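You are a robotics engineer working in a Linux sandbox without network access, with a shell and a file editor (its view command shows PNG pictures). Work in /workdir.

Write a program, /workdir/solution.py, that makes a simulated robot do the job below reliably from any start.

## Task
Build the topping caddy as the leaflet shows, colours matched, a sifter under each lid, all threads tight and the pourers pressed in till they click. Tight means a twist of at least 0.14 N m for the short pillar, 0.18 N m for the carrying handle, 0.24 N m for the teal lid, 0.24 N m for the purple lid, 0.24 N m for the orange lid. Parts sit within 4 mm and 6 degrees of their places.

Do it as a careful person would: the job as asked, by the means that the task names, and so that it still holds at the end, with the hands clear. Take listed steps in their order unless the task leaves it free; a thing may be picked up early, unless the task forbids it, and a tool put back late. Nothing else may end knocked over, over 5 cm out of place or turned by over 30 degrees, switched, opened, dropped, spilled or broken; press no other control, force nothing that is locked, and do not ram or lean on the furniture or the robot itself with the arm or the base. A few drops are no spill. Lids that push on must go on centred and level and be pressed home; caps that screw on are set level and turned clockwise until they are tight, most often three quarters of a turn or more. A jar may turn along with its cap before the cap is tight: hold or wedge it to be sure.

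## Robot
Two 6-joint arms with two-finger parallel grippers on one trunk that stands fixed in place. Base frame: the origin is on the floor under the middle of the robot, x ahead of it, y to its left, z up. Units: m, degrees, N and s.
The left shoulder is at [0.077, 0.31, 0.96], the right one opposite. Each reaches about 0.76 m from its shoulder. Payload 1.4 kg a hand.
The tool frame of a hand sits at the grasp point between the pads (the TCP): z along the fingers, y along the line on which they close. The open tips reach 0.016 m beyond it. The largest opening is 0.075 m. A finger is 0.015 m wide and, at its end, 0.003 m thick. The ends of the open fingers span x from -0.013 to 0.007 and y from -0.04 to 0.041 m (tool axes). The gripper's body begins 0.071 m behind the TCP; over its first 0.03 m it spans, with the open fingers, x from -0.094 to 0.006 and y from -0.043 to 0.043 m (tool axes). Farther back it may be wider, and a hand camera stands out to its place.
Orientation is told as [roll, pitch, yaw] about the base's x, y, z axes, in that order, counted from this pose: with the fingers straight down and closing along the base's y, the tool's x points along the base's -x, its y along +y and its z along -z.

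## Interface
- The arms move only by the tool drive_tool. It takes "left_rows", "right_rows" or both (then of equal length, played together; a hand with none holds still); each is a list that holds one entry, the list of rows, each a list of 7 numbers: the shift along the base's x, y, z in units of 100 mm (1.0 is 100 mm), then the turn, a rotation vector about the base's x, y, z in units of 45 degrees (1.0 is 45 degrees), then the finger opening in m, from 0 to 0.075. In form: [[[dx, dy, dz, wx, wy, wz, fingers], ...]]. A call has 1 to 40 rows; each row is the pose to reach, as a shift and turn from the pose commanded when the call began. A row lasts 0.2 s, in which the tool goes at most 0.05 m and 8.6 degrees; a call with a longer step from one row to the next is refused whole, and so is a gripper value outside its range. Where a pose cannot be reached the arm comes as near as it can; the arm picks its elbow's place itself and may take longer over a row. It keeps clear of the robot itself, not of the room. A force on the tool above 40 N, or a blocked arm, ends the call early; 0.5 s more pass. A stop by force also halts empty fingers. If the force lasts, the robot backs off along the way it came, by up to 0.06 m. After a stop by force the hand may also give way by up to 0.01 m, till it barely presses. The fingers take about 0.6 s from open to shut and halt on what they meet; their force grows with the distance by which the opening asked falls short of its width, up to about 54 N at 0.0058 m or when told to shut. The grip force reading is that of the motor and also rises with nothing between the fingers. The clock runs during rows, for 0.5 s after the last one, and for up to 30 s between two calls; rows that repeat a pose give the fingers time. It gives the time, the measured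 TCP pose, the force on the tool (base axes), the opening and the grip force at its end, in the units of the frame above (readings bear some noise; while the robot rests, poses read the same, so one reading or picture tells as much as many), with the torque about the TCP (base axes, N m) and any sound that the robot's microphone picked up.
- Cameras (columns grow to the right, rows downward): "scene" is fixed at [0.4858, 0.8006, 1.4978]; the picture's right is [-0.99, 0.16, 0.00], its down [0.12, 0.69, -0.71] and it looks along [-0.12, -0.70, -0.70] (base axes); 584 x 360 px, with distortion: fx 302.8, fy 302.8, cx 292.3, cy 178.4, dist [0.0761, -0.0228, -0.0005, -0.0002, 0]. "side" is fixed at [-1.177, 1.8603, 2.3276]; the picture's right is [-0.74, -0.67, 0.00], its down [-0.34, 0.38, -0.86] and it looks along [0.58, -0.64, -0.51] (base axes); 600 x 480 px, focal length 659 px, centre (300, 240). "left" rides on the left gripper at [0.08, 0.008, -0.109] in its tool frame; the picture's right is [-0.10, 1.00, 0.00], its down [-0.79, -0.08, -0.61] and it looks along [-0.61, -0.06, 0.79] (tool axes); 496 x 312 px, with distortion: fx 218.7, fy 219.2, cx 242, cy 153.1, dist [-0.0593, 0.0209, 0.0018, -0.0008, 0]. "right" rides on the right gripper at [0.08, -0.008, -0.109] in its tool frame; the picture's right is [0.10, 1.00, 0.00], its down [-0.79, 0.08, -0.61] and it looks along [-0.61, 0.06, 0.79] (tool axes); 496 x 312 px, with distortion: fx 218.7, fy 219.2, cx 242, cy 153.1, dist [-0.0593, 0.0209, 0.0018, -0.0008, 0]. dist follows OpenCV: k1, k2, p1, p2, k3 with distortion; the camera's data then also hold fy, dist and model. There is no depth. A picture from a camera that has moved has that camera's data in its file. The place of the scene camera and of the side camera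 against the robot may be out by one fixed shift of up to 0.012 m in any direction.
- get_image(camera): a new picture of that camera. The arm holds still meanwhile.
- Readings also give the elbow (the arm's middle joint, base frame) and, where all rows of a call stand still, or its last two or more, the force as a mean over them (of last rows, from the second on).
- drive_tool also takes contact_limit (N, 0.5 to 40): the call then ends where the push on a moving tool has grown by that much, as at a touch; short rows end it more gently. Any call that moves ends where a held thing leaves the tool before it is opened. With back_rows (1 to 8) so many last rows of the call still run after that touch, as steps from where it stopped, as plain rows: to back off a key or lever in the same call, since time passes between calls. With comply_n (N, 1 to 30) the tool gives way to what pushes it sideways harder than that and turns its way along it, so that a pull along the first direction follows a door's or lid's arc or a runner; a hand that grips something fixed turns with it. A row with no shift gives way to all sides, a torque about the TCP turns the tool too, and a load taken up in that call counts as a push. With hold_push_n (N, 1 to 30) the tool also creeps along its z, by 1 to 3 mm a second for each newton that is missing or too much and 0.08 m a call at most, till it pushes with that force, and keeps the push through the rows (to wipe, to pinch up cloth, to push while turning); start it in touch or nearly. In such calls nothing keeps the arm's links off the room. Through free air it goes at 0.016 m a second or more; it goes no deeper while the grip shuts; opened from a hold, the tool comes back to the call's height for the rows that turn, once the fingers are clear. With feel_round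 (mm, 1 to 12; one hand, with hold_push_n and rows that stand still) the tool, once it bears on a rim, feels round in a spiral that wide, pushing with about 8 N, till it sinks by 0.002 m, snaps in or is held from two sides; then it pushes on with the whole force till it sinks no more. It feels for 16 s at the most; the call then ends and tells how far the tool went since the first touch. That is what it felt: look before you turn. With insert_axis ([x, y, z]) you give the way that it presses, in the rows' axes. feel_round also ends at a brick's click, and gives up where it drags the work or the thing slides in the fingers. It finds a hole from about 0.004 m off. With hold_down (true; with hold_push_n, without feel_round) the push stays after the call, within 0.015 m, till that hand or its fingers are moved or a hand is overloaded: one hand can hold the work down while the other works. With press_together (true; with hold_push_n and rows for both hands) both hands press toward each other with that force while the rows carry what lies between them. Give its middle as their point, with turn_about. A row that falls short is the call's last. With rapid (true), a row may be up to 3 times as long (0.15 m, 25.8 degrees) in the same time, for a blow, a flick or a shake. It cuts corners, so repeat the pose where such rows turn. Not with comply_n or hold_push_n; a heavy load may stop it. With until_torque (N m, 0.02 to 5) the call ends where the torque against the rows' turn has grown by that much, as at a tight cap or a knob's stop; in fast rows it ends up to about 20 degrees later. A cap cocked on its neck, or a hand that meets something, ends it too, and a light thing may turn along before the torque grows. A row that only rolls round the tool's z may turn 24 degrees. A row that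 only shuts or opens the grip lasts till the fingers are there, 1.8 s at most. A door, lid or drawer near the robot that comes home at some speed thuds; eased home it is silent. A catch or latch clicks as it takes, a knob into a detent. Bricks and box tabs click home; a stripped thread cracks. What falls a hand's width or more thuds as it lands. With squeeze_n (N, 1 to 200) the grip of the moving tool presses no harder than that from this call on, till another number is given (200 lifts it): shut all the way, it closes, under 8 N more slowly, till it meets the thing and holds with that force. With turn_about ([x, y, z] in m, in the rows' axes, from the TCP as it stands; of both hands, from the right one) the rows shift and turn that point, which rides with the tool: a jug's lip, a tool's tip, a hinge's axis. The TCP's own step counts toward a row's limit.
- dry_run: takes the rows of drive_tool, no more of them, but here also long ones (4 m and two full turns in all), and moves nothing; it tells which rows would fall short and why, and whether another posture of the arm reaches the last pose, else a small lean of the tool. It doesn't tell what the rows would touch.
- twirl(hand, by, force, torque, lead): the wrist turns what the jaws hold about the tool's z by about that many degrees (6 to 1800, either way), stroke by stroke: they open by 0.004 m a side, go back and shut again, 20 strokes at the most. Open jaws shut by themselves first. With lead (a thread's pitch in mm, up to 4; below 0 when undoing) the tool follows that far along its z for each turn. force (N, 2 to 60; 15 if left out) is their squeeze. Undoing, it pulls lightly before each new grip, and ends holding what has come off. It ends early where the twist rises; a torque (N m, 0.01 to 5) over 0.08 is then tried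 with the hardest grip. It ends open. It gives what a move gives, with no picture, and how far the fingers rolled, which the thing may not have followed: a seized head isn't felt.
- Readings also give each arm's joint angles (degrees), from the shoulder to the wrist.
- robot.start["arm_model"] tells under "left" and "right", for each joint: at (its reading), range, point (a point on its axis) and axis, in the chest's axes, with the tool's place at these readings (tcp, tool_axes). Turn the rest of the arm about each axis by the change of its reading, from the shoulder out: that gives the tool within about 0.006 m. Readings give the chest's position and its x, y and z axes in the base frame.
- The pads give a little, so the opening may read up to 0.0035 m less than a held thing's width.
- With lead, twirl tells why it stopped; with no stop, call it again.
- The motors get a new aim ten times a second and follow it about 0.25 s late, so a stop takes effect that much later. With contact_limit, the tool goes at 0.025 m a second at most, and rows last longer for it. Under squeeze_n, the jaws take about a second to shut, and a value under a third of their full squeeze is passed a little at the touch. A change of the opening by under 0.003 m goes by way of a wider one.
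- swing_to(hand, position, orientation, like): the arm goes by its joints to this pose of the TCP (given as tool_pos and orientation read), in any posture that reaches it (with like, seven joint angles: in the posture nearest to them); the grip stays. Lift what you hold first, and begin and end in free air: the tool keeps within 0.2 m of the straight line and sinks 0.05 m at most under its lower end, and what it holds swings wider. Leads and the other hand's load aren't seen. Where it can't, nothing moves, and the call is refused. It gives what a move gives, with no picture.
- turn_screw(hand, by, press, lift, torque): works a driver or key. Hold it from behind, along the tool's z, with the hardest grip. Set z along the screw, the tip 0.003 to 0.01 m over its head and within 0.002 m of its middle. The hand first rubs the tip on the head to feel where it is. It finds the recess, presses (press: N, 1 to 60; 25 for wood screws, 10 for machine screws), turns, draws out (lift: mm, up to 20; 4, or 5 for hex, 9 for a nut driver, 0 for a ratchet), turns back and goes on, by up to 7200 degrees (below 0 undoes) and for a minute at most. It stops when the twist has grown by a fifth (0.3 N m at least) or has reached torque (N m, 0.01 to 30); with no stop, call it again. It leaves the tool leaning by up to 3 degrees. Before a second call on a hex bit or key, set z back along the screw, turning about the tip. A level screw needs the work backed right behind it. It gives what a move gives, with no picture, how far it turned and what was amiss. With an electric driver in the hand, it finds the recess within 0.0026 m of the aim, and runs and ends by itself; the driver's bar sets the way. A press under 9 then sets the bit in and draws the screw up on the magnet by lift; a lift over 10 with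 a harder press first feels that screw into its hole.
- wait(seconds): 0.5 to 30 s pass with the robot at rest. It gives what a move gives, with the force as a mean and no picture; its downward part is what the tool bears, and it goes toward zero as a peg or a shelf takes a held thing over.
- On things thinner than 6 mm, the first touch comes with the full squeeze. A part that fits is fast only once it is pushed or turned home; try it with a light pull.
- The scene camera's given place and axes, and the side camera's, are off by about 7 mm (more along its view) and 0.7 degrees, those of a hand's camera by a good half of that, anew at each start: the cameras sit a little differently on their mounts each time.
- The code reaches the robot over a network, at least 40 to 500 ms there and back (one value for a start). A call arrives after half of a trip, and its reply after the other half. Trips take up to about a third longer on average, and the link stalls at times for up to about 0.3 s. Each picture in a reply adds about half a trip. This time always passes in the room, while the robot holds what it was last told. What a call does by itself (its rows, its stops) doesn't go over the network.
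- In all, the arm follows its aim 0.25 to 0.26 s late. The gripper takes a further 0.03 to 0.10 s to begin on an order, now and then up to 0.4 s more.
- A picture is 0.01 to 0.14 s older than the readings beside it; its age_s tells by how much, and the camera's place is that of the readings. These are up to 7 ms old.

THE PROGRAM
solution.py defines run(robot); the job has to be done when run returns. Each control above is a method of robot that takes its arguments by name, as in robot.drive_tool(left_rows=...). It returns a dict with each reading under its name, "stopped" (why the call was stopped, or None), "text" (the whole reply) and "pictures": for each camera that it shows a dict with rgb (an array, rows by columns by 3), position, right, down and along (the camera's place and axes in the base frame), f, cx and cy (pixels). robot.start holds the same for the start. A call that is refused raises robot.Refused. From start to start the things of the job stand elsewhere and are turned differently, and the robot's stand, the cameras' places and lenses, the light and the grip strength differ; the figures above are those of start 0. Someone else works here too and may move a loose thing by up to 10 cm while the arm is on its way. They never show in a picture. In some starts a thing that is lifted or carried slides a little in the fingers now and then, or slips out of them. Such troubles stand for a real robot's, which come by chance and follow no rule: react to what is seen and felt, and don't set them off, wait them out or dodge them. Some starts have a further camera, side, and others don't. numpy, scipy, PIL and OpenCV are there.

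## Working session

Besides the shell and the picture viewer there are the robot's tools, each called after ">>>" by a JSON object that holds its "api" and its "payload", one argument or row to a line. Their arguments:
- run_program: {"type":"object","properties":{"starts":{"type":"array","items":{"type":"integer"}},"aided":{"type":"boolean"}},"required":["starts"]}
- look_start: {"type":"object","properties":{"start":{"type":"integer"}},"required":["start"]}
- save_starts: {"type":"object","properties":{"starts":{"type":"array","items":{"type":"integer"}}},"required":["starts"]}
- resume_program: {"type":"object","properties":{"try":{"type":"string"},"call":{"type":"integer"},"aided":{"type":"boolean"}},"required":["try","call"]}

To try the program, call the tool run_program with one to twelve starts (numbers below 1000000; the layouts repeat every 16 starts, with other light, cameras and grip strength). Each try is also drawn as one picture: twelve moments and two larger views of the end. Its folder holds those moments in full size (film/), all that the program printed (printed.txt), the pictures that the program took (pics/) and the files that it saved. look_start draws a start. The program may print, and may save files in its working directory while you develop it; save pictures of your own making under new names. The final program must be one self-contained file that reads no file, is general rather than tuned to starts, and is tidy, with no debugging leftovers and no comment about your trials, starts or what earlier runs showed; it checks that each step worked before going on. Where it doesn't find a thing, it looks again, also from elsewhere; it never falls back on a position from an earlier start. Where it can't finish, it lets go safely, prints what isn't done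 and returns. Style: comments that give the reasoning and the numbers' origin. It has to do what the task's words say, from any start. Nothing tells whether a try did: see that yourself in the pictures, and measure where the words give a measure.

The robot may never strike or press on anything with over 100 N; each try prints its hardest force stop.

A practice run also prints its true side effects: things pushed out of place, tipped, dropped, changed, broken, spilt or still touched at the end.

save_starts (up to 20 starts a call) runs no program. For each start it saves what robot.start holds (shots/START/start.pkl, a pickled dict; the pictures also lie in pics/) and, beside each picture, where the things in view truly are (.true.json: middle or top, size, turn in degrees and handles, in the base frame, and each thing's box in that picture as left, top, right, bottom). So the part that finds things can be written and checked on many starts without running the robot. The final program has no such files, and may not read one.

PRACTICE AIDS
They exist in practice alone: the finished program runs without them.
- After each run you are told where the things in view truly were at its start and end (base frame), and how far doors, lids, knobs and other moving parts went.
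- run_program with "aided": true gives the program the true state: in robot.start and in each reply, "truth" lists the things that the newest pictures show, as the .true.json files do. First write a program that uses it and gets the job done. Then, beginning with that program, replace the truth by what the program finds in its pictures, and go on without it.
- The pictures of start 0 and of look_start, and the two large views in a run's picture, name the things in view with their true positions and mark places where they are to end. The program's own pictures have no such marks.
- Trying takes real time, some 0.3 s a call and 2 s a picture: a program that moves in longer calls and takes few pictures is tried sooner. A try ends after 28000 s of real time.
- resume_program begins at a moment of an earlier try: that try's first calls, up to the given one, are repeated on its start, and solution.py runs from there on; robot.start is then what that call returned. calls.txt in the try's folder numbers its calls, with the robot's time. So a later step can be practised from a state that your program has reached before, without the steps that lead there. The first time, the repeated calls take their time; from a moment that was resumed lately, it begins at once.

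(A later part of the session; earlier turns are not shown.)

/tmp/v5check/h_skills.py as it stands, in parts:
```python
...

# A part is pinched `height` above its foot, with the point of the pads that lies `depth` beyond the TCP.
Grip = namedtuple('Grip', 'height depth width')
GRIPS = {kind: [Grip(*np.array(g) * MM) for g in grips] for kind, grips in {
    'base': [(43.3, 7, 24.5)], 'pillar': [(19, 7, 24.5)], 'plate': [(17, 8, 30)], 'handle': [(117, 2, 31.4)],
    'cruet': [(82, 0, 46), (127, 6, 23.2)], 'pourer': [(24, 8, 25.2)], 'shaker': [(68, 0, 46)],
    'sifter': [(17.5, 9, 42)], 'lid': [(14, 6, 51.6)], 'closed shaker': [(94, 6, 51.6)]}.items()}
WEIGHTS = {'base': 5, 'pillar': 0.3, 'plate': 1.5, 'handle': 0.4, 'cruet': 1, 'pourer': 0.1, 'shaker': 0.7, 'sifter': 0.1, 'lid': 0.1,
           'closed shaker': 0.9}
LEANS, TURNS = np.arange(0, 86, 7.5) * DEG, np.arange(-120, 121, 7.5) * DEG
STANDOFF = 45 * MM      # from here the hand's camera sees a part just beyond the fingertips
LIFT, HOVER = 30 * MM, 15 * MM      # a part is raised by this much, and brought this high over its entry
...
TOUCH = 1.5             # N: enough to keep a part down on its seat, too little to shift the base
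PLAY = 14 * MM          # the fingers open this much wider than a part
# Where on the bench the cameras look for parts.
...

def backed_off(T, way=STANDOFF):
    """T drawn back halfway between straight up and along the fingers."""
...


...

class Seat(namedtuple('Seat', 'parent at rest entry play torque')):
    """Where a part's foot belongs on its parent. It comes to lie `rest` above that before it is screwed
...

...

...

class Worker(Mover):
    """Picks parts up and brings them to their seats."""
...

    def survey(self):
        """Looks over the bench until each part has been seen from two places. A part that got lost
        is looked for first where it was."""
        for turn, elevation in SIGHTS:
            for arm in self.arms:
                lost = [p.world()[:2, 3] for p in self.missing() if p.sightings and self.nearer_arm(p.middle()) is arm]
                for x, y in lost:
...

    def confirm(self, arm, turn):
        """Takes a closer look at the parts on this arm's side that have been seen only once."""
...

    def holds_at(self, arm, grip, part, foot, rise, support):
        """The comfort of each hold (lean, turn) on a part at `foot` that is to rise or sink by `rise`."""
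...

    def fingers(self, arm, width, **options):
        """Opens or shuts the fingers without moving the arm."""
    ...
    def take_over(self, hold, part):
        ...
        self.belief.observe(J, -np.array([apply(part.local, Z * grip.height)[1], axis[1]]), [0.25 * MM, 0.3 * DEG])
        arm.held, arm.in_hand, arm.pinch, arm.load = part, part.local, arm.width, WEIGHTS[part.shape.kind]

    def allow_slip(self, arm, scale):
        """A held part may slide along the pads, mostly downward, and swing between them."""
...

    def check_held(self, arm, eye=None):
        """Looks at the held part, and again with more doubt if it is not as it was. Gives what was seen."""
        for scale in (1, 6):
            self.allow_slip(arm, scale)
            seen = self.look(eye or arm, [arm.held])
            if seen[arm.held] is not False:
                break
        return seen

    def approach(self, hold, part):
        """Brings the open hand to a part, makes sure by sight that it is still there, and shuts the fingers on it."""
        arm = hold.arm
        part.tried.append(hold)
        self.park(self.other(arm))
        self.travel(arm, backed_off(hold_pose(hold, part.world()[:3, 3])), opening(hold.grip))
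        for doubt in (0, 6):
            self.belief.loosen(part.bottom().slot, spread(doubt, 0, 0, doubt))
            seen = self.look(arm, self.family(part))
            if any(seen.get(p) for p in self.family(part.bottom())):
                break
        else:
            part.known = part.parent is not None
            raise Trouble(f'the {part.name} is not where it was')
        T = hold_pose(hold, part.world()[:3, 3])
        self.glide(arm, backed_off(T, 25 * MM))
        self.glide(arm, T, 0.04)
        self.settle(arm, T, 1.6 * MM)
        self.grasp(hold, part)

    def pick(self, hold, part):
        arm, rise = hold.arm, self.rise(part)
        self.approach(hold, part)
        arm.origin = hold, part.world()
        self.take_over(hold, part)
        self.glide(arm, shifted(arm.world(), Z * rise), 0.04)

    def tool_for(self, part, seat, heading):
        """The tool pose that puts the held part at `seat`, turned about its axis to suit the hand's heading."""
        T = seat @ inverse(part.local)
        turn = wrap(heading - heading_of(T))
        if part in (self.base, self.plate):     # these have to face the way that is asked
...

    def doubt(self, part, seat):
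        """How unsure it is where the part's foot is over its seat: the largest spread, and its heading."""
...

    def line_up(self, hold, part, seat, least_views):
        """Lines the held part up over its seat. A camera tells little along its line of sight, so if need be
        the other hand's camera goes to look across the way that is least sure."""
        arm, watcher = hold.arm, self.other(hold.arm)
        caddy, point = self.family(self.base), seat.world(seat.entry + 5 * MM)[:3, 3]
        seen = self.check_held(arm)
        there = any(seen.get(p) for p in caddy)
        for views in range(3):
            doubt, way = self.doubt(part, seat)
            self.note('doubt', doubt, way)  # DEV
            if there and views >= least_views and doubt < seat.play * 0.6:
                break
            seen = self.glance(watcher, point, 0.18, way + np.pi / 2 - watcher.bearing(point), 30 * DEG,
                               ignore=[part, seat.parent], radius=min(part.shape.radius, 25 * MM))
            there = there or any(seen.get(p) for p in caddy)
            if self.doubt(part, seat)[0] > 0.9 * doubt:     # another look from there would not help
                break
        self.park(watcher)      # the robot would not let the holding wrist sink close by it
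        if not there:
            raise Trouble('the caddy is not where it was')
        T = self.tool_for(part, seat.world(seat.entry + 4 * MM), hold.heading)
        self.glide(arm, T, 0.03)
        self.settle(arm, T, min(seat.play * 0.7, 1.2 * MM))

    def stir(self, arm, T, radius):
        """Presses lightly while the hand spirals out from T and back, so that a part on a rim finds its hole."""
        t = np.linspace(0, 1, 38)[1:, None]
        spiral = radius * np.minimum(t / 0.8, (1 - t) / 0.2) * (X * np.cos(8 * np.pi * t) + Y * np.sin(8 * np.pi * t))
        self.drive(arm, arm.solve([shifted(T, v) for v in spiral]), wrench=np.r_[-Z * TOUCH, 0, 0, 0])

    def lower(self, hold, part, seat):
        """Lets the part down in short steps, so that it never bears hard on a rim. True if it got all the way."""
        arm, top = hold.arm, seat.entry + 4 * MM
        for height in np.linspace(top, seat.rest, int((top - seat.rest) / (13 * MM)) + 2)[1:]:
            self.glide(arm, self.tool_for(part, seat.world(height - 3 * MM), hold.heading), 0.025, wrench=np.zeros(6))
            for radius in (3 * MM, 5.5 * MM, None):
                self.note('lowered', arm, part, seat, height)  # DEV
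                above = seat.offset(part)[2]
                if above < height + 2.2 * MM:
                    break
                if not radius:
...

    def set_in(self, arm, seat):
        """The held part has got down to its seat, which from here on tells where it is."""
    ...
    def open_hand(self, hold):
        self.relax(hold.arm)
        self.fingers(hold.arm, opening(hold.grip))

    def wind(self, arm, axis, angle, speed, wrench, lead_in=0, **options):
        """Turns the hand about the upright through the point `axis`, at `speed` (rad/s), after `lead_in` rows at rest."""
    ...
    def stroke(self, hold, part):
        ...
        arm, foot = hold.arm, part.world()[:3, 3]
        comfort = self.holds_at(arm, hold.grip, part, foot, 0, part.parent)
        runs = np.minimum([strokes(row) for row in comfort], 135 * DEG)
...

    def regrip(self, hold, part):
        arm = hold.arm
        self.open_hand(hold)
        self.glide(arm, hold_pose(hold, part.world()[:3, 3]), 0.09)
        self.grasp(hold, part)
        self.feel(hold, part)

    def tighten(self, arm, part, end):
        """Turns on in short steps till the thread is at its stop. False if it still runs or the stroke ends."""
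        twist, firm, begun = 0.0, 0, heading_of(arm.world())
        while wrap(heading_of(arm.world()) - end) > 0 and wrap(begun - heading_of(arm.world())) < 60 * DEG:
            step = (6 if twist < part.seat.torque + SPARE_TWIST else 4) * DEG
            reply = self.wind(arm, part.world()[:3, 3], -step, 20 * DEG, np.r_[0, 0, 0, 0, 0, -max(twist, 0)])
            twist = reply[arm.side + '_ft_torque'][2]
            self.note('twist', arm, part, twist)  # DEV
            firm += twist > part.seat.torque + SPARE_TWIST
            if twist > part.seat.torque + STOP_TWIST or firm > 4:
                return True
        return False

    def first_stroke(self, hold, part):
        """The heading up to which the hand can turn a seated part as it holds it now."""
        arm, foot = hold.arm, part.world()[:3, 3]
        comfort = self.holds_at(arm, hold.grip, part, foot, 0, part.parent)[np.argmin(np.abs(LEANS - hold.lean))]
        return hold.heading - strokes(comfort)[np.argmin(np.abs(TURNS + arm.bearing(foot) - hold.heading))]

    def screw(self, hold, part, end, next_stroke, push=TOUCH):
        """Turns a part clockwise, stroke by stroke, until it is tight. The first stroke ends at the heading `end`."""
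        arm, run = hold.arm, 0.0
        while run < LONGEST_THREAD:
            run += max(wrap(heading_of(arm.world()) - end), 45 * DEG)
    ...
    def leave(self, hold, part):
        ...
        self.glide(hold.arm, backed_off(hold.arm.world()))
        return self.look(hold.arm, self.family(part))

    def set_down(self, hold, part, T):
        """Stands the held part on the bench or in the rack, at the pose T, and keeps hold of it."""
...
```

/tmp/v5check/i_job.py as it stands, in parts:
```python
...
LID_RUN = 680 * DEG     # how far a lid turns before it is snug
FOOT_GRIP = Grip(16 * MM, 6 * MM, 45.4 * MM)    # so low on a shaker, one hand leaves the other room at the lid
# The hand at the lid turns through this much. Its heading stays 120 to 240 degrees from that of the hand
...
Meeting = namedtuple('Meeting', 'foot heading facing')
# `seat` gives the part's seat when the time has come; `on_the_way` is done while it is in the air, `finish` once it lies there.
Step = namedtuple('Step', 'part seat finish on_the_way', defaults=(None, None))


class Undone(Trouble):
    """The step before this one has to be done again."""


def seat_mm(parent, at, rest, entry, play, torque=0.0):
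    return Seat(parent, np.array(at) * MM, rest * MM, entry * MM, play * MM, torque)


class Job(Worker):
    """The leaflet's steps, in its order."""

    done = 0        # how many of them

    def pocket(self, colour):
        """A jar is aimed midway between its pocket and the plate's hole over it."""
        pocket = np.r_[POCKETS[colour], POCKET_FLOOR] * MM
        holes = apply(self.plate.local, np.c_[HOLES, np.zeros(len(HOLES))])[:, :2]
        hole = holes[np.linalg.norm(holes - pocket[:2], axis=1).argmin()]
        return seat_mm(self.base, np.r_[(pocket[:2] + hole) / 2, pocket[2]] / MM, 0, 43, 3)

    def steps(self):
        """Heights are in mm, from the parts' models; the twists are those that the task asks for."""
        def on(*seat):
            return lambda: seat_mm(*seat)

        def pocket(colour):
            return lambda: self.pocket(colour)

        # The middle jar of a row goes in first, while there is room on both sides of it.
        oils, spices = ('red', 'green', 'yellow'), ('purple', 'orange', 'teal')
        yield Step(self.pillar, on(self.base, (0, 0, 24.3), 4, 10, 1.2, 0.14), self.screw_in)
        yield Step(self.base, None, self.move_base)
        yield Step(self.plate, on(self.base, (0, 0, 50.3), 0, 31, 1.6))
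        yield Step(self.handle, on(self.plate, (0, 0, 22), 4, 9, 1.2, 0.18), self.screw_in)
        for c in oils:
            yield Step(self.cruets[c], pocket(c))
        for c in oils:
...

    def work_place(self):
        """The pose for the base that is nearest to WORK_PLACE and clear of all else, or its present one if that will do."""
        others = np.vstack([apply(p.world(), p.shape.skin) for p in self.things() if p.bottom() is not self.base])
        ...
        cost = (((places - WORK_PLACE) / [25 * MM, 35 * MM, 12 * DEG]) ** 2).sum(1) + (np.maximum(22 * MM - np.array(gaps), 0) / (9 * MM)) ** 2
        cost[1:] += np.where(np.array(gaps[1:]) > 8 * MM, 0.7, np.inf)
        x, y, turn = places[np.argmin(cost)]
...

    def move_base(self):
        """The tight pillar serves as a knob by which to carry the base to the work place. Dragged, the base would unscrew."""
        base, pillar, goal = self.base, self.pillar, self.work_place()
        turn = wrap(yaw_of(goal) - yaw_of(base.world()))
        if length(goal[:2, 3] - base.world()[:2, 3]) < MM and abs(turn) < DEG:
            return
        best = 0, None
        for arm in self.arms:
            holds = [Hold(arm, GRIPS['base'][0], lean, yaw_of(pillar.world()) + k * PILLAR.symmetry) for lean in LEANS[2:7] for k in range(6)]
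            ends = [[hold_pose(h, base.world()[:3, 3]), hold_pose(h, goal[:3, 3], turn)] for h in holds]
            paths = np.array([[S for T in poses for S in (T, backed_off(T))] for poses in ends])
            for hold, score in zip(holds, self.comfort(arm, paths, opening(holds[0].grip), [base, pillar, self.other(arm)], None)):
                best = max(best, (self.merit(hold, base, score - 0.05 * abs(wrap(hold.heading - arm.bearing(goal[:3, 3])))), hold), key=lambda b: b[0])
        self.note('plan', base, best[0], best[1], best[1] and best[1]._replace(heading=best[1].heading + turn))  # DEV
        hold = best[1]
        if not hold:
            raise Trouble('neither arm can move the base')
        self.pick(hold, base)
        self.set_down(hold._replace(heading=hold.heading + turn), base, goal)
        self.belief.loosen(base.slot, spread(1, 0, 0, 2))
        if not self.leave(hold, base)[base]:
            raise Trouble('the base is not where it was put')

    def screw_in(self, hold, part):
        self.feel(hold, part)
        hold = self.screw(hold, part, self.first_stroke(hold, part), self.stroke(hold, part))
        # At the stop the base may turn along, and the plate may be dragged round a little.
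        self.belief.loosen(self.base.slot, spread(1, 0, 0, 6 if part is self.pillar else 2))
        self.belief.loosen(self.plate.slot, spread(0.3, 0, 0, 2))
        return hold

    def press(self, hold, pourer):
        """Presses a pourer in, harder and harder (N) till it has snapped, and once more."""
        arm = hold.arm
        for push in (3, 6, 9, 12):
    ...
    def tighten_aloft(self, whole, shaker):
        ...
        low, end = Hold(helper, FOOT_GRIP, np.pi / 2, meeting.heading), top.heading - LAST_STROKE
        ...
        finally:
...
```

```bash
cd /workdir/dev; cat > ed17.py <<'E'
from ed import Ed
e=Ed('h_skills.py')
e.cut('''# A part is pinched''','''LEANS, TURNS''','''# A part is pinched `height` above its foot, with the point of the pads that lies `depth` beyond the TCP.
# The fingers creep in a little as they bed down, and by more where the pillar turns a flat to them.
Grip = namedtuple('Grip', 'height depth width creep', defaults=[1.1 * MM])
GRIPS = {kind: [Grip(*np.array(g) * MM) for g in grips] for kind, grips in {
    'base': [(43.3, 7, 24.5, 4), (189.3, 2, 31.4)], 'pillar': [(19, 7, 24.5, 4)], 'plate': [(17, 8, 30, 2)],
    'handle': [(117, 2, 31.4)], 'cruet': [(82, 0, 46), (127, 6, 23.2)], 'pourer': [(24, 8, 25.2)], 'shaker': [(68, 0, 46)],
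    'sifter': [(17.5, 9, 42)], 'lid': [(14, 6, 51.6)], 'closed shaker': [(94, 6, 51.6)]}.items()}
WEIGHTS = {'base': 4.7, 'pillar': 0.3, 'plate': 1.5, 'handle': 0.4, 'cruet': 1, 'pourer': 0.1, 'shaker': 0.7,
           'sifter': 0.1, 'lid': 0.1, 'closed shaker': 0.9}     # N, from how far the arm sags under them
''')
e.rep('''PLAY = 14 * MM ''','''HOLD_DOWN = 8.0         # N: pressed on the bench like this, the base stays put until a thread is at its stop
STEP = 7 * MM           # a part is let down by so much at a time; if it meets a rim, that makes 2 to 4 N
# Where a part that stays on a rim is tried next, in units of its seat's play. These leave no gap for the hole to hide in.
PECKS = np.array([r * rot(Z * 2 * np.pi * k / n) @ X for r, n in ((1.2, 6), (2.3, 9)) for k in range(n)])
PLAY = 14 * MM ''')
e.rep('''def backed_off(T''','''def hold_on(hold, T):
    """The same for a part at the pose T, which may lean or lie: the hand is tipped along with it."""
    return tipped(T) @ hold_pose(hold, np.zeros(3))


def backed_off(T''')
e.cut('''class Seat(''','''class Worker''','''class Seat(namedtuple('Seat', 'parent at rest entry play slack torque axes', defaults=(0, 0, 0, np.eye(3)))):
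    """Where a part's foot belongs on its parent. It comes to lie `rest` above that before it is screwed or pressed
    home, and counts as there within `slack`. At `entry` the two are just clear of each other; it goes in from
    `play` to the side."""

    def frame(self):
        return self.parent.world() if self.parent else pose()

    def world(self, above=0.0):
        return self.frame() @ pose(self.at + Z * above, self.axes)

    def offset(self, part):
        return apply(inverse(self.frame()), part.world()[:3, 3]) - self.at


def spot_at(T):
    """A seat on the bench or in the rack. There a part is let down until it touches."""
    return Seat(None, T[:3, 3], -SLIDE - STEP, LIFT - HOVER, axes=T[:3, :3])


''')
e.rep('''        for turn, elevation in SIGHTS:
            for arm in self.arms:
                lost =''','''        for rounds, (turn, elevation) in enumerate(SIGHTS):
            for part in self.missing():
                part.fallen |= rounds > 1
            for arm in self.arms:
                lost =''')
e.cut('''    def holds_at(self''','''    def fingers(self''','''    def holds_at(self, arm, grip, part, T, rise, support, leans=LEANS):
        """The comfort of each hold (lean, turn) on a part at the pose T that is to rise or sink by `rise`."""
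        headings = arm.bearing(T[:3, 3]) + TURNS
        # Of a lying part, the pads can only get at the two sides.
        fit = (tilt_of(T) < LYING) | (np.abs(wrap(headings - np.arctan2(T[1, 2], T[0, 2]), np.pi)) < 4 * DEG)
        score = np.zeros((len(leans), len(TURNS)))
        poses = [hold_on(Hold(arm, grip, lean, heading), T) for lean in leans for heading in headings[fit]]
        paths = np.array([[S, shifted(S, Z * rise), backed_off(S, STANDOFF / 2), backed_off(S)] for S in poses])
        ignore = self.family(part) + [self.other(arm)]
        score[:, fit] = self.comfort(arm, paths, opening(grip), ignore, support).reshape(len(leans), -1)
        return score - (score > 0) * 0.03 * (TURNS / (60 * DEG)) ** 2

    def merit(self, hold, part, comfort):
        """The hand's own camera judges a fit best at a middling lean. What has failed before counts less."""
        failures = sum(h.arm is hold.arm and abs(h.lean - hold.lean) < 10 * DEG for h in part.tried)
        return comfort * max(1 - 0.2 * ((hold.lean - 33 * DEG) / (40 * DEG)) ** 2, 0.1) * 0.6 ** failures

    def plan(self, part, seat):
        """The best holds, for taking a part and for setting it on its seat, and their score. Both have the same lean."""
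        best, here, goal = (0, None, None), part.world(), seat.world()
        rise = max(part.seat.entry + HOVER - part.seat.offset(part)[2], 0) if part.seat else LIFT
        lying = tilt_of(here) > LYING
        leans = np.r_[-LEANS[:0:-1], LEANS] if lying else LEANS
        for arm, grip in product(self.arms, GRIPS[part.shape.kind]):
            first, last = (arm.bearing(T[:3, 3]) + TURNS for T in (here, goal))
            take = self.holds_at(arm, grip, part, here, rise, part.parent or self.rack, leans)
            if part is self.pillar and not lying:
                take[:, np.abs(wrap(first - yaw_of(here), PILLAR.symmetry)) > 8 * DEG] = 0
            if take.max() <= 0:
                continue
            give = self.holds_at(arm, grip, part, goal, seat.entry + HOVER, seat.parent or self.rack, leans)
            for i, lean in enumerate(leans):
                pairs = np.minimum(take[i][:, None], give[i])
                if part is self.plate:      # it has to arrive with its holes over the pockets
                    pairs[np.abs(wrap(last - first[:, None] + yaw_of(here) - yaw_of(goal), np.pi)) > 4 * DEG] = 0
                if seat.torque:             # the thread should catch in the first stroke
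                    pairs = pairs * np.minimum(strokes(give[i]) / (90 * DEG), 1) ** 0.5
                a, b = np.unravel_index(pairs.argmax(), pairs.shape)
                hold = Hold(arm, grip, lean, first[a])
                score = self.merit(hold, part, pairs[a, b])
                if score > best[0]:
                    best = score, hold, hold._replace(heading=last[b])
        return best

''')
e.rep('''        arm.held, arm.in_hand, arm.pinch, arm.load = part, part.local, arm.width, WEIGHTS[part.shape.kind]
''','''        arm.held, arm.in_hand, arm.pinch, arm.slid = part, part.local, arm.width - grip.creep, False
        arm.load = sum(WEIGHTS[p.shape.kind] for p in self.family(part))
''')
e.cut('''    def allow_slip(self''','''    def doubt(self''','''    def check_held(self, arm, eye=None):
        """Looks at the held part, and again with more doubt if it is not as it was."""
        for scale in (1, 6):
            arm.allow_slip(scale)
            if self.look(eye or arm, [arm.held])[arm.held] is not False:
                break

    def approach(self, hold, part):
        """Brings the open hand to a part, makes sure by sight that it is still there, and shuts the fingers on it."""
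        arm = hold.arm
        self.note('plan', part, hold)  # DEV
        part.tried.append(hold)
        self.park(self.other(arm))
        self.travel(arm, backed_off(hold_on(hold, part.world())), opening(hold.grip))
        self.seen.clear()
        for doubt in (0, 6):
            self.belief.loosen(part.bottom().slot, spread(doubt, 0, 0, doubt))
            self.look(arm, self.family(part))
            if self.shows(part.bottom()):
                return self.close_in(hold, part, hold_on(hold, part.world()))
        part.known = part.parent is not None
        raise Trouble(f'the {part.name} is not where it was')

    def close_in(self, hold, part, T):
        self.glide(hold.arm, backed_off(T, 25 * MM))
        self.glide(hold.arm, T, 0.04)
        self.settle(hold.arm, T, 1.6 * MM)
        self.grasp(hold, part)

    def pick(self, hold, part):
        arm = hold.arm
        self.approach(hold, part)
        arm.origin = hold, part.world()
        self.take_over(hold, part)
        if part.seat:
            self.lift_out(hold, part, part.seat)
        else:
            self.glide(arm, shifted(arm.world(), Z * LIFT), 0.04)

    def tool_for(self, hold, part, seat, above):
        """The tool pose that puts the held part so high above a seat, turned about its axis to suit the hold's heading."""
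        place = seat.world(above)
        T = place @ inverse(part.local)
        turn = wrap(hold.heading - heading_of(inverse(tipped(place)) @ T))
        if part in (self.base, self.plate):     # these have to face the way that is asked
            turn -= wrap(turn, part.shape.symmetry)
        return turned(T, place[:3, 3], place[:3, 2] * turn)

    def guide(self, hold, part, seat, above):
        """Moves the held part to that height above a seat, slowly, as it may touch."""
        self.glide(hold.arm, self.tool_for(hold, part, seat, above), 0.025, wrench=np.zeros(6))
        return seat.offset(part)[2]

''')
e.cut('''    def line_up(self''','''    def set_in(self''','''    def line_up(self, hold, part, seat, least_views):
        """Lines the held part up over its seat. A camera tells little along its line of sight, so if need be
        the other hand's camera goes to look across the way that is least sure."""
        arm, watcher, point = hold.arm, self.other(hold.arm), seat.world(seat.entry + 5 * MM)[:3, 3]
        self.seen.clear()
        self.check_held(arm)
        for views in range(3):
            doubt, way = self.doubt(part, seat)
            self.note('doubt', doubt, way)  # DEV
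            if self.shows(part) and self.shows(self.base) and views >= least_views and doubt < seat.play * 0.6:
                break
            if views and not self.shows(part):
                arm.allow_slip(15)
            self.glance(watcher, point, 0.18, way + np.pi / 2 - watcher.bearing(point), 30 * DEG,
                        ignore=[part, seat.parent], radius=min(part.shape.radius, 25 * MM))
            if self.shows(part) and self.doubt(part, seat)[0] > 0.9 * doubt:    # another look from there would not help
                break
        self.park(watcher)      # the robot would not let the holding wrist sink close by it
        if not self.shows(part):
            self.mistrust(arm)
        if not self.shows(self.base):
            raise Trouble('the caddy is not where it was')
        T = self.tool_for(hold, part, seat, seat.entry + 4 * MM)
        self.glide(arm, T, 0.03)
        self.settle(arm, T, min(seat.play * 0.7, 1.2 * MM))

    def sink(self, hold, part, seat):
        """Lets the part down in short steps, so that it never bears hard on anything. Gives the height at which it stays."""
        height, bottom = seat.offset(part)[2], seat.rest - 3 * MM
        while True:
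            before, height = height, self.guide(hold, part, seat, max(height - STEP, bottom))
            if before - STEP < bottom or before - height < STEP / 3:
                self.note('lowered', hold.arm, part, seat, height)  # DEV
                return height

    def stir(self, arm, T):
        """Presses lightly while the hand spirals 3 mm out from T and back, so that a part on a rim finds its hole."""
        t = np.linspace(0, 1, 38)[1:, None]
        spiral = 3 * MM * np.minimum(t / 0.8, (1 - t) / 0.2) * (X * np.cos(8 * np.pi * t) + Y * np.sin(8 * np.pi * t))
        self.drive(arm, arm.solve([shifted(T, v) for v in spiral]), wrench=np.r_[-Z * TOUCH, 0, 0, 0])

    def lower(self, hold, part, seat):
        """Lets the part down to its seat. If it stays on a rim it is stirred there, then lifted a little and tried
        at points round about. True if it got all the way."""
        arm, aim, rim, pecks = hold.arm, seat, np.inf, []
        while (height := self.sink(hold, part, aim)) > seat.rest + seat.slack:
            if height < rim - 5 * MM:
                if rim < np.inf:        # it has got past an earlier rim, so it is on the seat's axis
                    self.belief.observe(part.relative_jacobian(seat.parent)[:2], (seat.world(height) - part.world())[:2, 3],
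                                        [seat.play / 2] * 2)
                self.belief.loosen(part.slot, spread(1.5, 1.5, 0, 0))
                aim, rim, pecks = seat, height, list(PECKS * seat.play)
                self.stir(arm, self.tool_for(hold, part, seat, rim - 1.5 * MM))
            elif pecks:
                last, aim = aim, seat._replace(at=seat.at + pecks.pop(0))
                hop = [self.tool_for(hold, part, s, rim + 3 * MM) for s in (last, last, aim, aim)]
                self.drive(arm, arm.solve(hop), wrench=np.zeros(6))
            else:
                return False
        return True

    def lift_out(self, hold, part, seat):
        """Straightens the part up over its seat and draws it out in steps, so that a jam cannot lift the caddy."""
        height = self.guide(hold, part, seat, seat.offset(part)[2])
        while height < seat.entry + 3 * MM:
            before, height = height, self.guide(hold, part, seat, height + 12 * MM)
            if height < before + 3 * MM:
                self.take_as_seated(part, seat, 2)
                hold.arm.held = None
                raise Trouble(f'the {part.name} is jammed')
        self.glide(hold.arm, self.tool_for(hold, part, seat, seat.entry + HOVER), 0.03)

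    def insert(self, hold, part, seat):
        """Carries the held part to its seat and lets it down there. If it stays on a rim, it is lifted and aimed anew."""
        self.travel(hold.arm, self.tool_for(hold, part, seat, seat.entry + HOVER))
        for attempt in range(3):
            self.line_up(hold, part, seat, attempt > 0)
            if self.lower(hold, part, seat):
                return self.set_in(hold.arm, seat)
            self.lift_out(hold, part, seat)
            self.belief.loosen(part.slot, spread(1, 1, 1, 1))
            self.belief.loosen(seat.parent.slot, spread(1, 0.1, 0.1, 0.3))
        raise Trouble(f'the {part.name} does not go in')

''')
e.rep('''        self.fingers(hold.arm, opening(hold.grip))
''','''        self.fingers(hold.arm, opening(hold.grip))
        self.seen.clear()
''')
e.rep('''        comfort = self.holds_at(arm, hold.grip, part, foot, 0, part.parent)''','''        comfort = self.holds_at(arm, hold.grip, part, pose(foot), 0, part.parent)''')
e.cut('''    def regrip(self''','''    def first_stroke''','''    def regrip(self, hold, part):
        """Takes a new hold on a seated part. Where the straight way there is tight or tilts the fingers, it goes round."""
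        arm, T = hold.arm, hold_pose(hold, part.world()[:3, 3])
        self.open_hand(hold)
        way = between(arm.world(), T, np.linspace(0, 1, 19))
        comfort = self.comfort(arm, way[:, None], opening(hold.grip), self.family(part) + [self.other(arm)], part.parent)
        if np.abs(way[:, 2, 1]).max() > 4 * DEG or comfort.min() < min(0.25, *comfort[[0, -1]] - 0.08):
            self.note('round', arm, part)  # DEV
            self.glide(arm, backed_off(arm.world()))
            self.travel(arm, backed_off(T))
            self.close_in(hold, part, T)
        else:
            self.glide(arm, T, 0.09)
            self.grasp(hold, part)
        self.feel(hold, part)

    def tighten(self, arm, part, end):
        """Turns on in short steps till the thread is at its stop. False if it still runs or the stroke ends."""
        twist, firm, begun, push = 0.0, 0, heading_of(arm.world()), 0 if part.carrier() else HOLD_DOWN
        while wrap(heading_of(arm.world()) - end) > 0 and wrap(begun - heading_of(arm.world())) < 60 * DEG:
            step = (6 if twist < part.seat.torque + SPARE_TWIST else 4) * DEG
            reply = self.wind(arm, part.world()[:3, 3], -step, 20 * DEG, np.r_[0, 0, -push, 0, 0, -max(twist, 0)])
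            twist = reply[arm.side + '_ft_torque'][2]
            self.note('twist', arm, part, twist)  # DEV
            firm += twist > part.seat.torque + SPARE_TWIST
            if twist > part.seat.torque + STOP_TWIST or firm > 4:
                return True
        return False

''')
e.rep('''    def screw(self, hold, part, end, next_stroke, push=TOUCH):''','''    def screw(self, hold, part, end, next_stroke):''')
e.rep('''        arm, run = hold.arm, 0.0
        while run < LONGEST''','''        arm, run, push = hold.arm, 0.0, 0 if part.carrier() else TOUCH
        while run < LONGEST''')
e.rep('''        return self.look(hold.arm, self.family(part))''','''        self.look(hold.arm, self.family(part))''')
e.cut('''    def set_down(self''',None,'''    def set_down(self, hold, part, spot):
        """Lets the held part down on the bench or in the rack till it touches. The fingers stay shut."""
        arm = hold.arm
        self.travel(arm, self.tool_for(hold, part, spot, LIFT))
        self.check_held(arm)
        self.settle(arm, self.tool_for(hold, part, spot, 20 * MM))
        height = self.sink(hold, part, spot)
        arm.held, part.seat = None, None
        if arm.slid or abs(height) > 8 * MM:    # there is no telling whether it will stand
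            return self.lose(part)
        self.belief.observe(part.jacobian()[2:3], np.array([-height]), [2 * MM])
        part.hand_over(None, spread(1.4, 0, 0, 2))
        self.belief.replace(part.slot, np.eye(len(self.belief.cov))[part.slot] * np.c_[[1, 1, 0, 0, 0, 1]], spread(0, 0.3, 0.2, 0))
        T = part.world()
        part.local = upright(np.r_[T[:2, 3], spot.at[2]], yaw_of(T)) if tilt_of(T) < LYING else T

    def carry(self, part, take, give, spot):
        """Moves a part to another spot on the bench."""
        self.pick(take, part)
        self.set_down(give, part, spot)
        self.leave(give, part)
        if not self.shows(part):
            raise Trouble(f'the {part.name} is not where it was put')
        part.tried.pop()

    def free_spots(self, part):
        """Places on the bench with room round them, well apart from each other, the best first."""
        places = np.array([(x, y, TABLE) for x in np.arange(0.35, 0.6, 0.02) for y in np.arange(-0.36, 0.4, 0.02)])
        gaps = np.min([p.gaps(places) for p in self.things() if p.bottom() is not part], 0)
        order, found = np.argsort(np.abs(places[:, 1]) / 4 - np.minimum(gaps, 0.08)), []
        for place in places[order[gaps[order] > part.shape.radius + 10 * MM]]:
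            if all(length(place - other) > 60 * MM for other in found):
                found.append(place)
        return [spot_at(pose(place)) for place in found]

    def stage(self, part, seat, score):
        """Moves a part to a free spot, if from there it can be taken to its seat clearly better than with that score."""
        here, least, best = part.local, 1.5 * score, None
        for spot in self.free_spots(part)[:16]:
            part.local = spot.world()
            onward = self.plan(part, seat)[0]
            part.local = here
            if onward > least:
                there, *holds = self.plan(part, spot)
                if there > least:
                    least, best = min(there, onward), (*holds, spot)
            if best and least > EASY:
                break
        if best:
            self.carry(part, *best)
        return bool(best)

    def put_back(self, arm):
        """Returns the held part to where it came from or, failing that, to a free spot."""
        part, (hold, T) = arm.held, arm.origin
        if part.seat and not arm.slid:
            with suppress(Trouble):
                self.insert(hold, part, part.seat)
        if not arm.held:
            return
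        home = spot_at(T)
        if arm.room(arm.solve(self.tool_for(hold, part, home, 0))) < 0:       # then the picture of it has misled
            part.put(arm, arm.in_hand, spread(2, 2, 3, 3))
        choices = [(hold._replace(heading=arm.bearing(spot.at)), spot) for spot in self.free_spots(part)]
        if not part.seat:       # a part that has slid may topple, so it is not taken back among the others
            choices.insert(len(choices) if arm.slid and length(home.offset(part)[:2]) > 30 * MM else 0, (hold, home))
        for hold, spot in choices:
            with suppress(NoWay):
                return self.set_down(hold, part, spot)
        raise Trouble(f'there is nowhere to put the {part.name} down')

    def let_go(self, arm):
        """Frees a hand, whatever it was doing."""
        if arm.held:
            self.put_back(arm)
        gripping = arm.aim < arm.width - 2 * MM
        if gripping or self.clearance(arm, arm.posture()[None])[0] < MARGIN:
            self.relax(arm)
            if gripping:
                self.fingers(arm, min(arm.width + PLAY, OPEN))
            with suppress(NoWay):
                self.glide(arm, backed_off(arm.world()), 0.04)
''')
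e.rep('''STANDOFF = 45 * MM ''','''EASY = 0.5              # a plan with this score keeps some 6 mm and 5 degrees to spare
STANDOFF = 45 * MM ''')

e=Ed('i_job.py')
e.rep("FOOT_GRIP = Grip(16 * MM, 6 * MM, 45.4 * MM)    # so","FOOT_GRIP = Grip(*np.array([16, 6, 45.4, 3]) * MM)      # so")
e.cut('''# `seat` gives the part's''','''    def work_place''','''# `seat` gives the part's seat when the time has come; `on_the_way` is done while it is in the air, `finish` once it
# lies there. A step without a seat only checks that the part still sits right.
Step = namedtuple('Step', 'part seat finish on_the_way', defaults=(None, None, None))


def seat_mm(parent, at, rest, entry, play, slack=2.2, torque=0.0):
    return Seat(parent, np.array(at) * MM, *np.array([rest, entry, play, slack]) * MM, torque)


class Job(Worker):
    """The leaflet's steps, in its order."""

    def __init__(self, robot):
        super().__init__(robot)
        self.finished = set()       # the numbers of the steps that are done

    def pocket(self, colour):
        """A jar is aimed midway between its pocket and the plate's hole over it."""
        pocket = np.r_[POCKETS[colour], POCKET_FLOOR] * MM
        holes = apply(self.plate.local, np.c_[HOLES, np.zeros(len(HOLES))])[:, :2]
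        hole = holes[np.linalg.norm(holes - pocket[:2], axis=1).argmin()]
        return seat_mm(self.base, np.r_[(pocket[:2] + hole) / 2, pocket[2]] / MM, 0, 43, 2.8, 3.5)

    def steps(self):
        """Heights are in mm, from the parts' models; the twists are those that the task asks for."""
        def on(*seat, **more):
            return lambda: seat_mm(*seat, **more)

        def pocket(colour):
            return lambda: self.pocket(colour)

        # The middle jar of a row goes in first, while there is room on both sides of it.
        oils, spices = ('red', 'green', 'yellow'), ('purple', 'orange', 'teal')
        yield Step(self.pillar, on(self.base, (0, 0, 24.3), 4, 10, 1.2, torque=0.14), self.screw_in)
        yield Step(self.plate, on(self.base, (0, 0, 50.3), 0, 31, 1.6, 3))
        yield Step(self.handle, on(self.plate, (0, 0, 22), 4, 9, 1.2, torque=0.18), self.screw_in)
        for c in oils:
            yield Step(self.cruets[c], pocket(c))
        for c in oils:
            yield Step(self.pourers[c], on(self.cruets[c], (0, 0, 120.6), 9, 14, 2), self.press)
        for c in spices:
            yield Step(self.shakers[c], pocket(c))
        for c, sifter in zip(spices, self.sifters):
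            yield Step(sifter, on(self.shakers[c], (0, 0, 79.4), 0, 8, 1.6, 4.5))
        # A shaker spins in its pocket long before its lid is tight, and there is no room there for a second hand.
        # So the lid is run down in place, and the shaker is lifted out for the last twist and put back.
        for c, sifter in zip(spices, self.sifters):
            yield Step(sifter)
            yield Step(self.lids[c], on(self.shakers[c], (0, 0, 80), 3.5, 18, 1.6, torque=0.24), self.run_down)
            yield Step(self.shakers[c], pocket(c), on_the_way=self.tighten_aloft)
        for jar in (*self.shakers.values(), *self.cruets.values()):
            yield Step(jar)

    def pending(self):
        return [(number, step) for number, step in enumerate(self.steps()) if number not in self.finished]

    def reopen(self, part):
        """The last step that seated this part has to be done again, and so have the checks after it."""
        for number, step in list(enumerate(self.steps()))[::-1]:
            if step.part is part and number in self.finished:
                self.finished.remove(number)
                if step.seat:
                    break

''')
e.rep('''    def work_place(self):
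        """The pose for the base that is nearest to WORK_PLACE and clear of all else, or its present one if that will do."""''',
'''    def work_place(self, gain):
        """The pose for the base that is nearest to WORK_PLACE and clear of all else, or its present one unless
        a move would gain that much."""''')
e.rep("8 * MM, 0.7, np.inf)","8 * MM, gain, np.inf)")
e.cut('''    def move_base(self''','''    def press(self''','''    def move_base(self):
        """Carries the base to the work place while it has a knob, the tight pillar or handle, and nothing loose on it.
        Dragged, the base would unscrew."""
        base, by_handle = self.base, self.handle.fast
        knob, count, gain = (self.handle, 4, 2.5) if by_handle else (self.pillar, 2, 0.7)
        if not knob.fast or len(self.family(base)) > count:
            return
        here, goal = base.world(), self.work_place(gain)
        turn = wrap(yaw_of(goal) - yaw_of(here))
        if length(goal[:2, 3] - here[:2, 3]) < MM and abs(turn) < DEG:
            return
        grip, best = GRIPS['base'][by_handle], (0, None)
        for arm in self.arms:
            holds = [Hold(arm, grip, lean, yaw_of(knob.world()) + a)
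                     for lean in LEANS[2:7] for a in np.arange(0, 359 * DEG, knob.shape.symmetry or 20 * DEG)]
            ends = [[hold_pose(h, here[:3, 3]), hold_pose(h, goal[:3, 3], turn)] for h in holds]
            paths = np.array([[S for T in poses for S in (T, backed_off(T))] for poses in ends])
            for hold, score in zip(holds, self.comfort(arm, paths, opening(grip), [base, knob, self.other(arm)], None)):
                score = self.merit(hold, base, score - 0.05 * abs(wrap(hold.heading - arm.bearing(goal[:3, 3]))))
                if score > best[0]:
                    best = score, hold
        if hold := best[1]:
            self.carry(base, hold, hold._replace(heading=hold.heading + turn), spot_at(goal))

    def screw_in(self, hold, part):
        part.parent.fast = True     # what is under a thread is not to be taken up again
        self.feel(hold, part)
        hold = self.screw(hold, part, self.first_stroke(hold, part), self.stroke(hold, part))
        # At the stop the base may turn along, and the plate may be dragged round a little.
        self.belief.loosen(self.base.slot, spread(1, 0, 0, 6 if part is self.pillar else 2))
        self.belief.loosen(self.plate.slot, spread(0.3, 0, 0, 2))
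        return hold

''')
e.rep("self.travel(arm, self.tool_for(shaker, pose(meeting.foot), top.heading))","self.travel(arm, self.tool_for(top, shaker, spot_at(pose(meeting.foot)), 0))")
e.rep('''            arm.held, arm.load = None, 0.0
            self.checkpoint('both', (top, end, whole, low))  # DEV
            self.screw(top, lid, end, (top, end), 0.0)''','''            arm.held, arm.load, helper.origin = None, 0.0, (low, arm.origin[1])
            self.screw(top, lid, end, (top, end))''')
e.cut('''        arm.held, arm.origin = lid,''',None,'''        arm.held, arm.in_hand, arm.origin = lid, lid.local, (arm.origin[0]._replace(grip=GRIPS['lid'][0]), lid.seat.world())
        self.reopen(lid)
        raise Trouble(f'the {shaker.name} does not hang from its lid')

    def seek_on_seat(self, part):
        """Looks for a part on its seat with growing doubt, at last as if it leant on a rim. True if it shows."""
        for doubt, turn in (((0, 0, 0, 0), 0), ((2, 3, 2, 5), 40), ((0, 0, 0, 0), -40), ((4, 6, 10, 5), 0)):
            if not self.shows(part):
                self.belief.loosen(part.slot, spread(*doubt))
                self.glance(self.nearer_arm(part.middle()), part.middle(), 0.2 + part.shape.size / 2, turn * DEG, ignore=self.family(part))
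        return self.shows(part)

    def fault(self, part):
        """Tells what is amiss, if anything, with a part that should sit on its seat. Its step is then open again."""
        if not self.seek_on_seat(part) and part.misses:
            self.lose(part)
            self.reopen(part)
            return f'the {part.name} is not on its seat'
        # The task allows 4 mm and 6 degrees. The jars only pass the plate if it is turned by under 2 degrees.
        askew = part is self.plate and abs(wrap(yaw_of(part.local), np.pi)) > 1.5 * DEG
        if askew or length(part.seat.offset(part)) > 4 * MM or tilt_of(part.local) > 5 * DEG:
            self.reopen(part)
            return f'the {part.name} does not sit right'
        return None

    def fit(self, step):
        """Brings a part to its seat and fastens it, or does what is left of that. Gives the hold that is still on it."""
        self.move_base()
        part, seat = step.part, step.seat()
        score, take, hold = self.plan(part, seat)
        self.note('score', part, score)  # DEV
        if score < 0.9 * EASY and not part.seat and self.stage(part, seat, score):
            score, take, hold = self.plan(part, seat)
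            self.note('score', part, score)  # DEV
        if not score:
            raise Trouble(f'neither arm can get at the {part.name}')
        if part.seat and step.finish and tilt_of(part.world()) < LEANING:
            self.approach(hold, part)
        else:
            self.pick(take, part)
            if step.on_the_way:
                step.on_the_way(hold, part)
            self.insert(hold, part, seat)
        self.checkpoint('in', hold)  # DEV
        return step.finish(hold, part) if step.finish else hold

    def do(self, number, step):
        """Does a step and checks its outcome by sight. What is fastened has been checked by feel or by ear as well."""
        if step.seat:
            hold = self.fit(step)
            self.finished.add(number)
            self.snaps = 0
            self.leave(hold, step.part)
        if step.finish and not self.shows(self.base):
            raise Trouble('the caddy is not where it was')
        if not step.finish and (fault := self.fault(step.part)):
            raise Trouble(fault)
        self.finished.add(number)
        step.part.tried = []

    def free_hands(self):
        for arm in sorted(self.arms, key=lambda a: a.held is not None):
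            self.let_go(arm)
            with suppress(NoWay):
                self.park(arm)

    def find_caddy(self):
        base = self.base
        for doubt, turn in ((3, 0), (8, 30 * DEG), (20, -30 * DEG)):
            self.belief.loosen(base.slot, spread(doubt, 0, 0, 2 + doubt / 3))
            seen = self.glance(self.nearer_arm(base.middle()), base.middle(), 0.33, turn, ignore=self.family(base))
            if seen.get(base) or seen.get(self.plate) and self.plate.seat:
                return
        base.known = False
        self.survey([base])

    def recover(self, step):
        """Frees the hands, makes sure of the caddy and of the part at hand, and finds whatever is lost."""
        part = step.part
        self.free_hands()
        self.seen.clear()
        self.find_caddy()
        if step.seat and not part.known:        # it may have fallen onto its seat
            below = part.local
            self.take_as_seated(part, step.seat(), 1.5)
            part.known, part.sightings = True, 1
            if self.seek_on_seat(part):
                part.sightings = 2
            else:
                self.lose(part)
                part.local = below
        elif part.known and not part.parent:
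            self.belief.loosen(part.slot, spread(4, 0, 0, 4))
            part.sightings = 1
        for other in self.family(self.base):
            if other.seat and not other.fast and other.bottom() is self.base and (other.misses or other is part):
                self.fault(other)
        self.survey(self.parts)

    def build(self):
        """Works through the steps. Where one goes wrong, the scene is looked over and the work is taken up again."""
        troubles, shaken = Counter(), False
        self.survey(self.parts)
        self.checkpoint('survey')  # DEV
        while self.pending():
            number, step = self.pending()[0]
            try:
                if shaken:
                    self.recover(step)
                    number, step = self.pending()[0]
                self.do(number, step)
                self.note('done', step)  # DEV
                shaken = False
            except Trouble as trouble:
                troubles[number] += 1
                if troubles[number] == TRIES:
                    raise
                print(f'{trouble}; trying again')
                self.note('trouble', trouble)  # DEV
                shaken = True

    def checkpoint(self, *what):  # DEV
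        pass  # DEV


def run(robot):
    job = Job(robot)
    try:
        job.build()
        print('the caddy is built')
    except Trouble as trouble:
        print(f'giving up: {trouble}')
        print('not done or not checked:', ', '.join(dict.fromkeys(step.part.name for _, step in job.pending())))
    for _ in range(3):
        try:
            return job.free_hands()
        except Trouble as trouble:
            print(f'could not get the hands clear: {trouble}')
''')
e=Ed('h_skills.py')
e.cut('''    def survey(self)''','''    def confirm(self''','''    def survey(self, wanted):
        """Looks over the bench until each of the `wanted` parts has been seen from two places. A part that got
        lost is looked for first where it was."""
        def missing():
            return [p for p in wanted if not p.known]

        for rounds, (turn, elevation) in enumerate(SIGHTS):
            for part in missing():
                part.fallen |= rounds > 1
            lost = {arm: [p.middle()[:2] for p in missing() if p.sightings and self.nearer_arm(p.middle()) is arm] for arm in self.arms}
            for arm, places, far in [(arm, lost[arm], 0.33) for arm in self.arms] + [(arm, STATIONS[arm.side], 0.28) for arm in self.arms]:
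                for x, y in places:
                    if missing():
                        self.glance(arm, (x, y, TABLE + 0.03), far, turn, elevation)
                self.confirm(arm, turn)
            unsure = [p.name for p in wanted if not p.known or p.sightings < 2]
            if not unsure:
                return
        raise Trouble('not found: ' + ', '.join(unsure))

''')
E
PYTHONPATH=. python3 ed17.py; grep -n "tool_for(" ../src/*.py | cut -c1-170; python3 --version
```

```text
../src/h_skills.py:239:    def tool_for(self, hold, part, seat, above):
../src/h_skills.py:250:        self.glide(hold.arm, self.tool_for(hold, part, seat, above), 0.025, wrench=np.zeros(6))
../src/h_skills.py:280:        T = self.tool_for(hold, part, seat, seat.entry + 4 * MM)
../src/h_skills.py:310:                self.stir(arm, self.tool_for(hold, part, seat, rim - 1.5 * MM))
../src/h_skills.py:313:                hop = [self.tool_for(hold, part, s, rim + 3 * MM) for s in (last, last, aim, aim)]
../src/h_skills.py:328:        self.glide(hold.arm, self.tool_for(hold, part, seat, seat.entry + HOVER), 0.03)
../src/h_skills.py:332:        self.travel(hold.arm, self.tool_for(hold, part, seat, seat.entry + HOVER))
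../src/h_skills.py:461:        self.travel(arm, self.tool_for(hold, part, spot, LIFT))
../src/h_skills.py:463:        self.settle(arm, self.tool_for(hold, part, spot, 20 * MM))
../src/h_skills.py:519:        if arm.room(arm.solve(self.tool_for(hold, part, home, 0))) < 0:       # then the picture of it has misled
../src/i_job.py:192:        self.travel(arm, self.tool_for(top, shaker, spot_at(pose(meeting.foot)), 0))
Python 3.13.15
```

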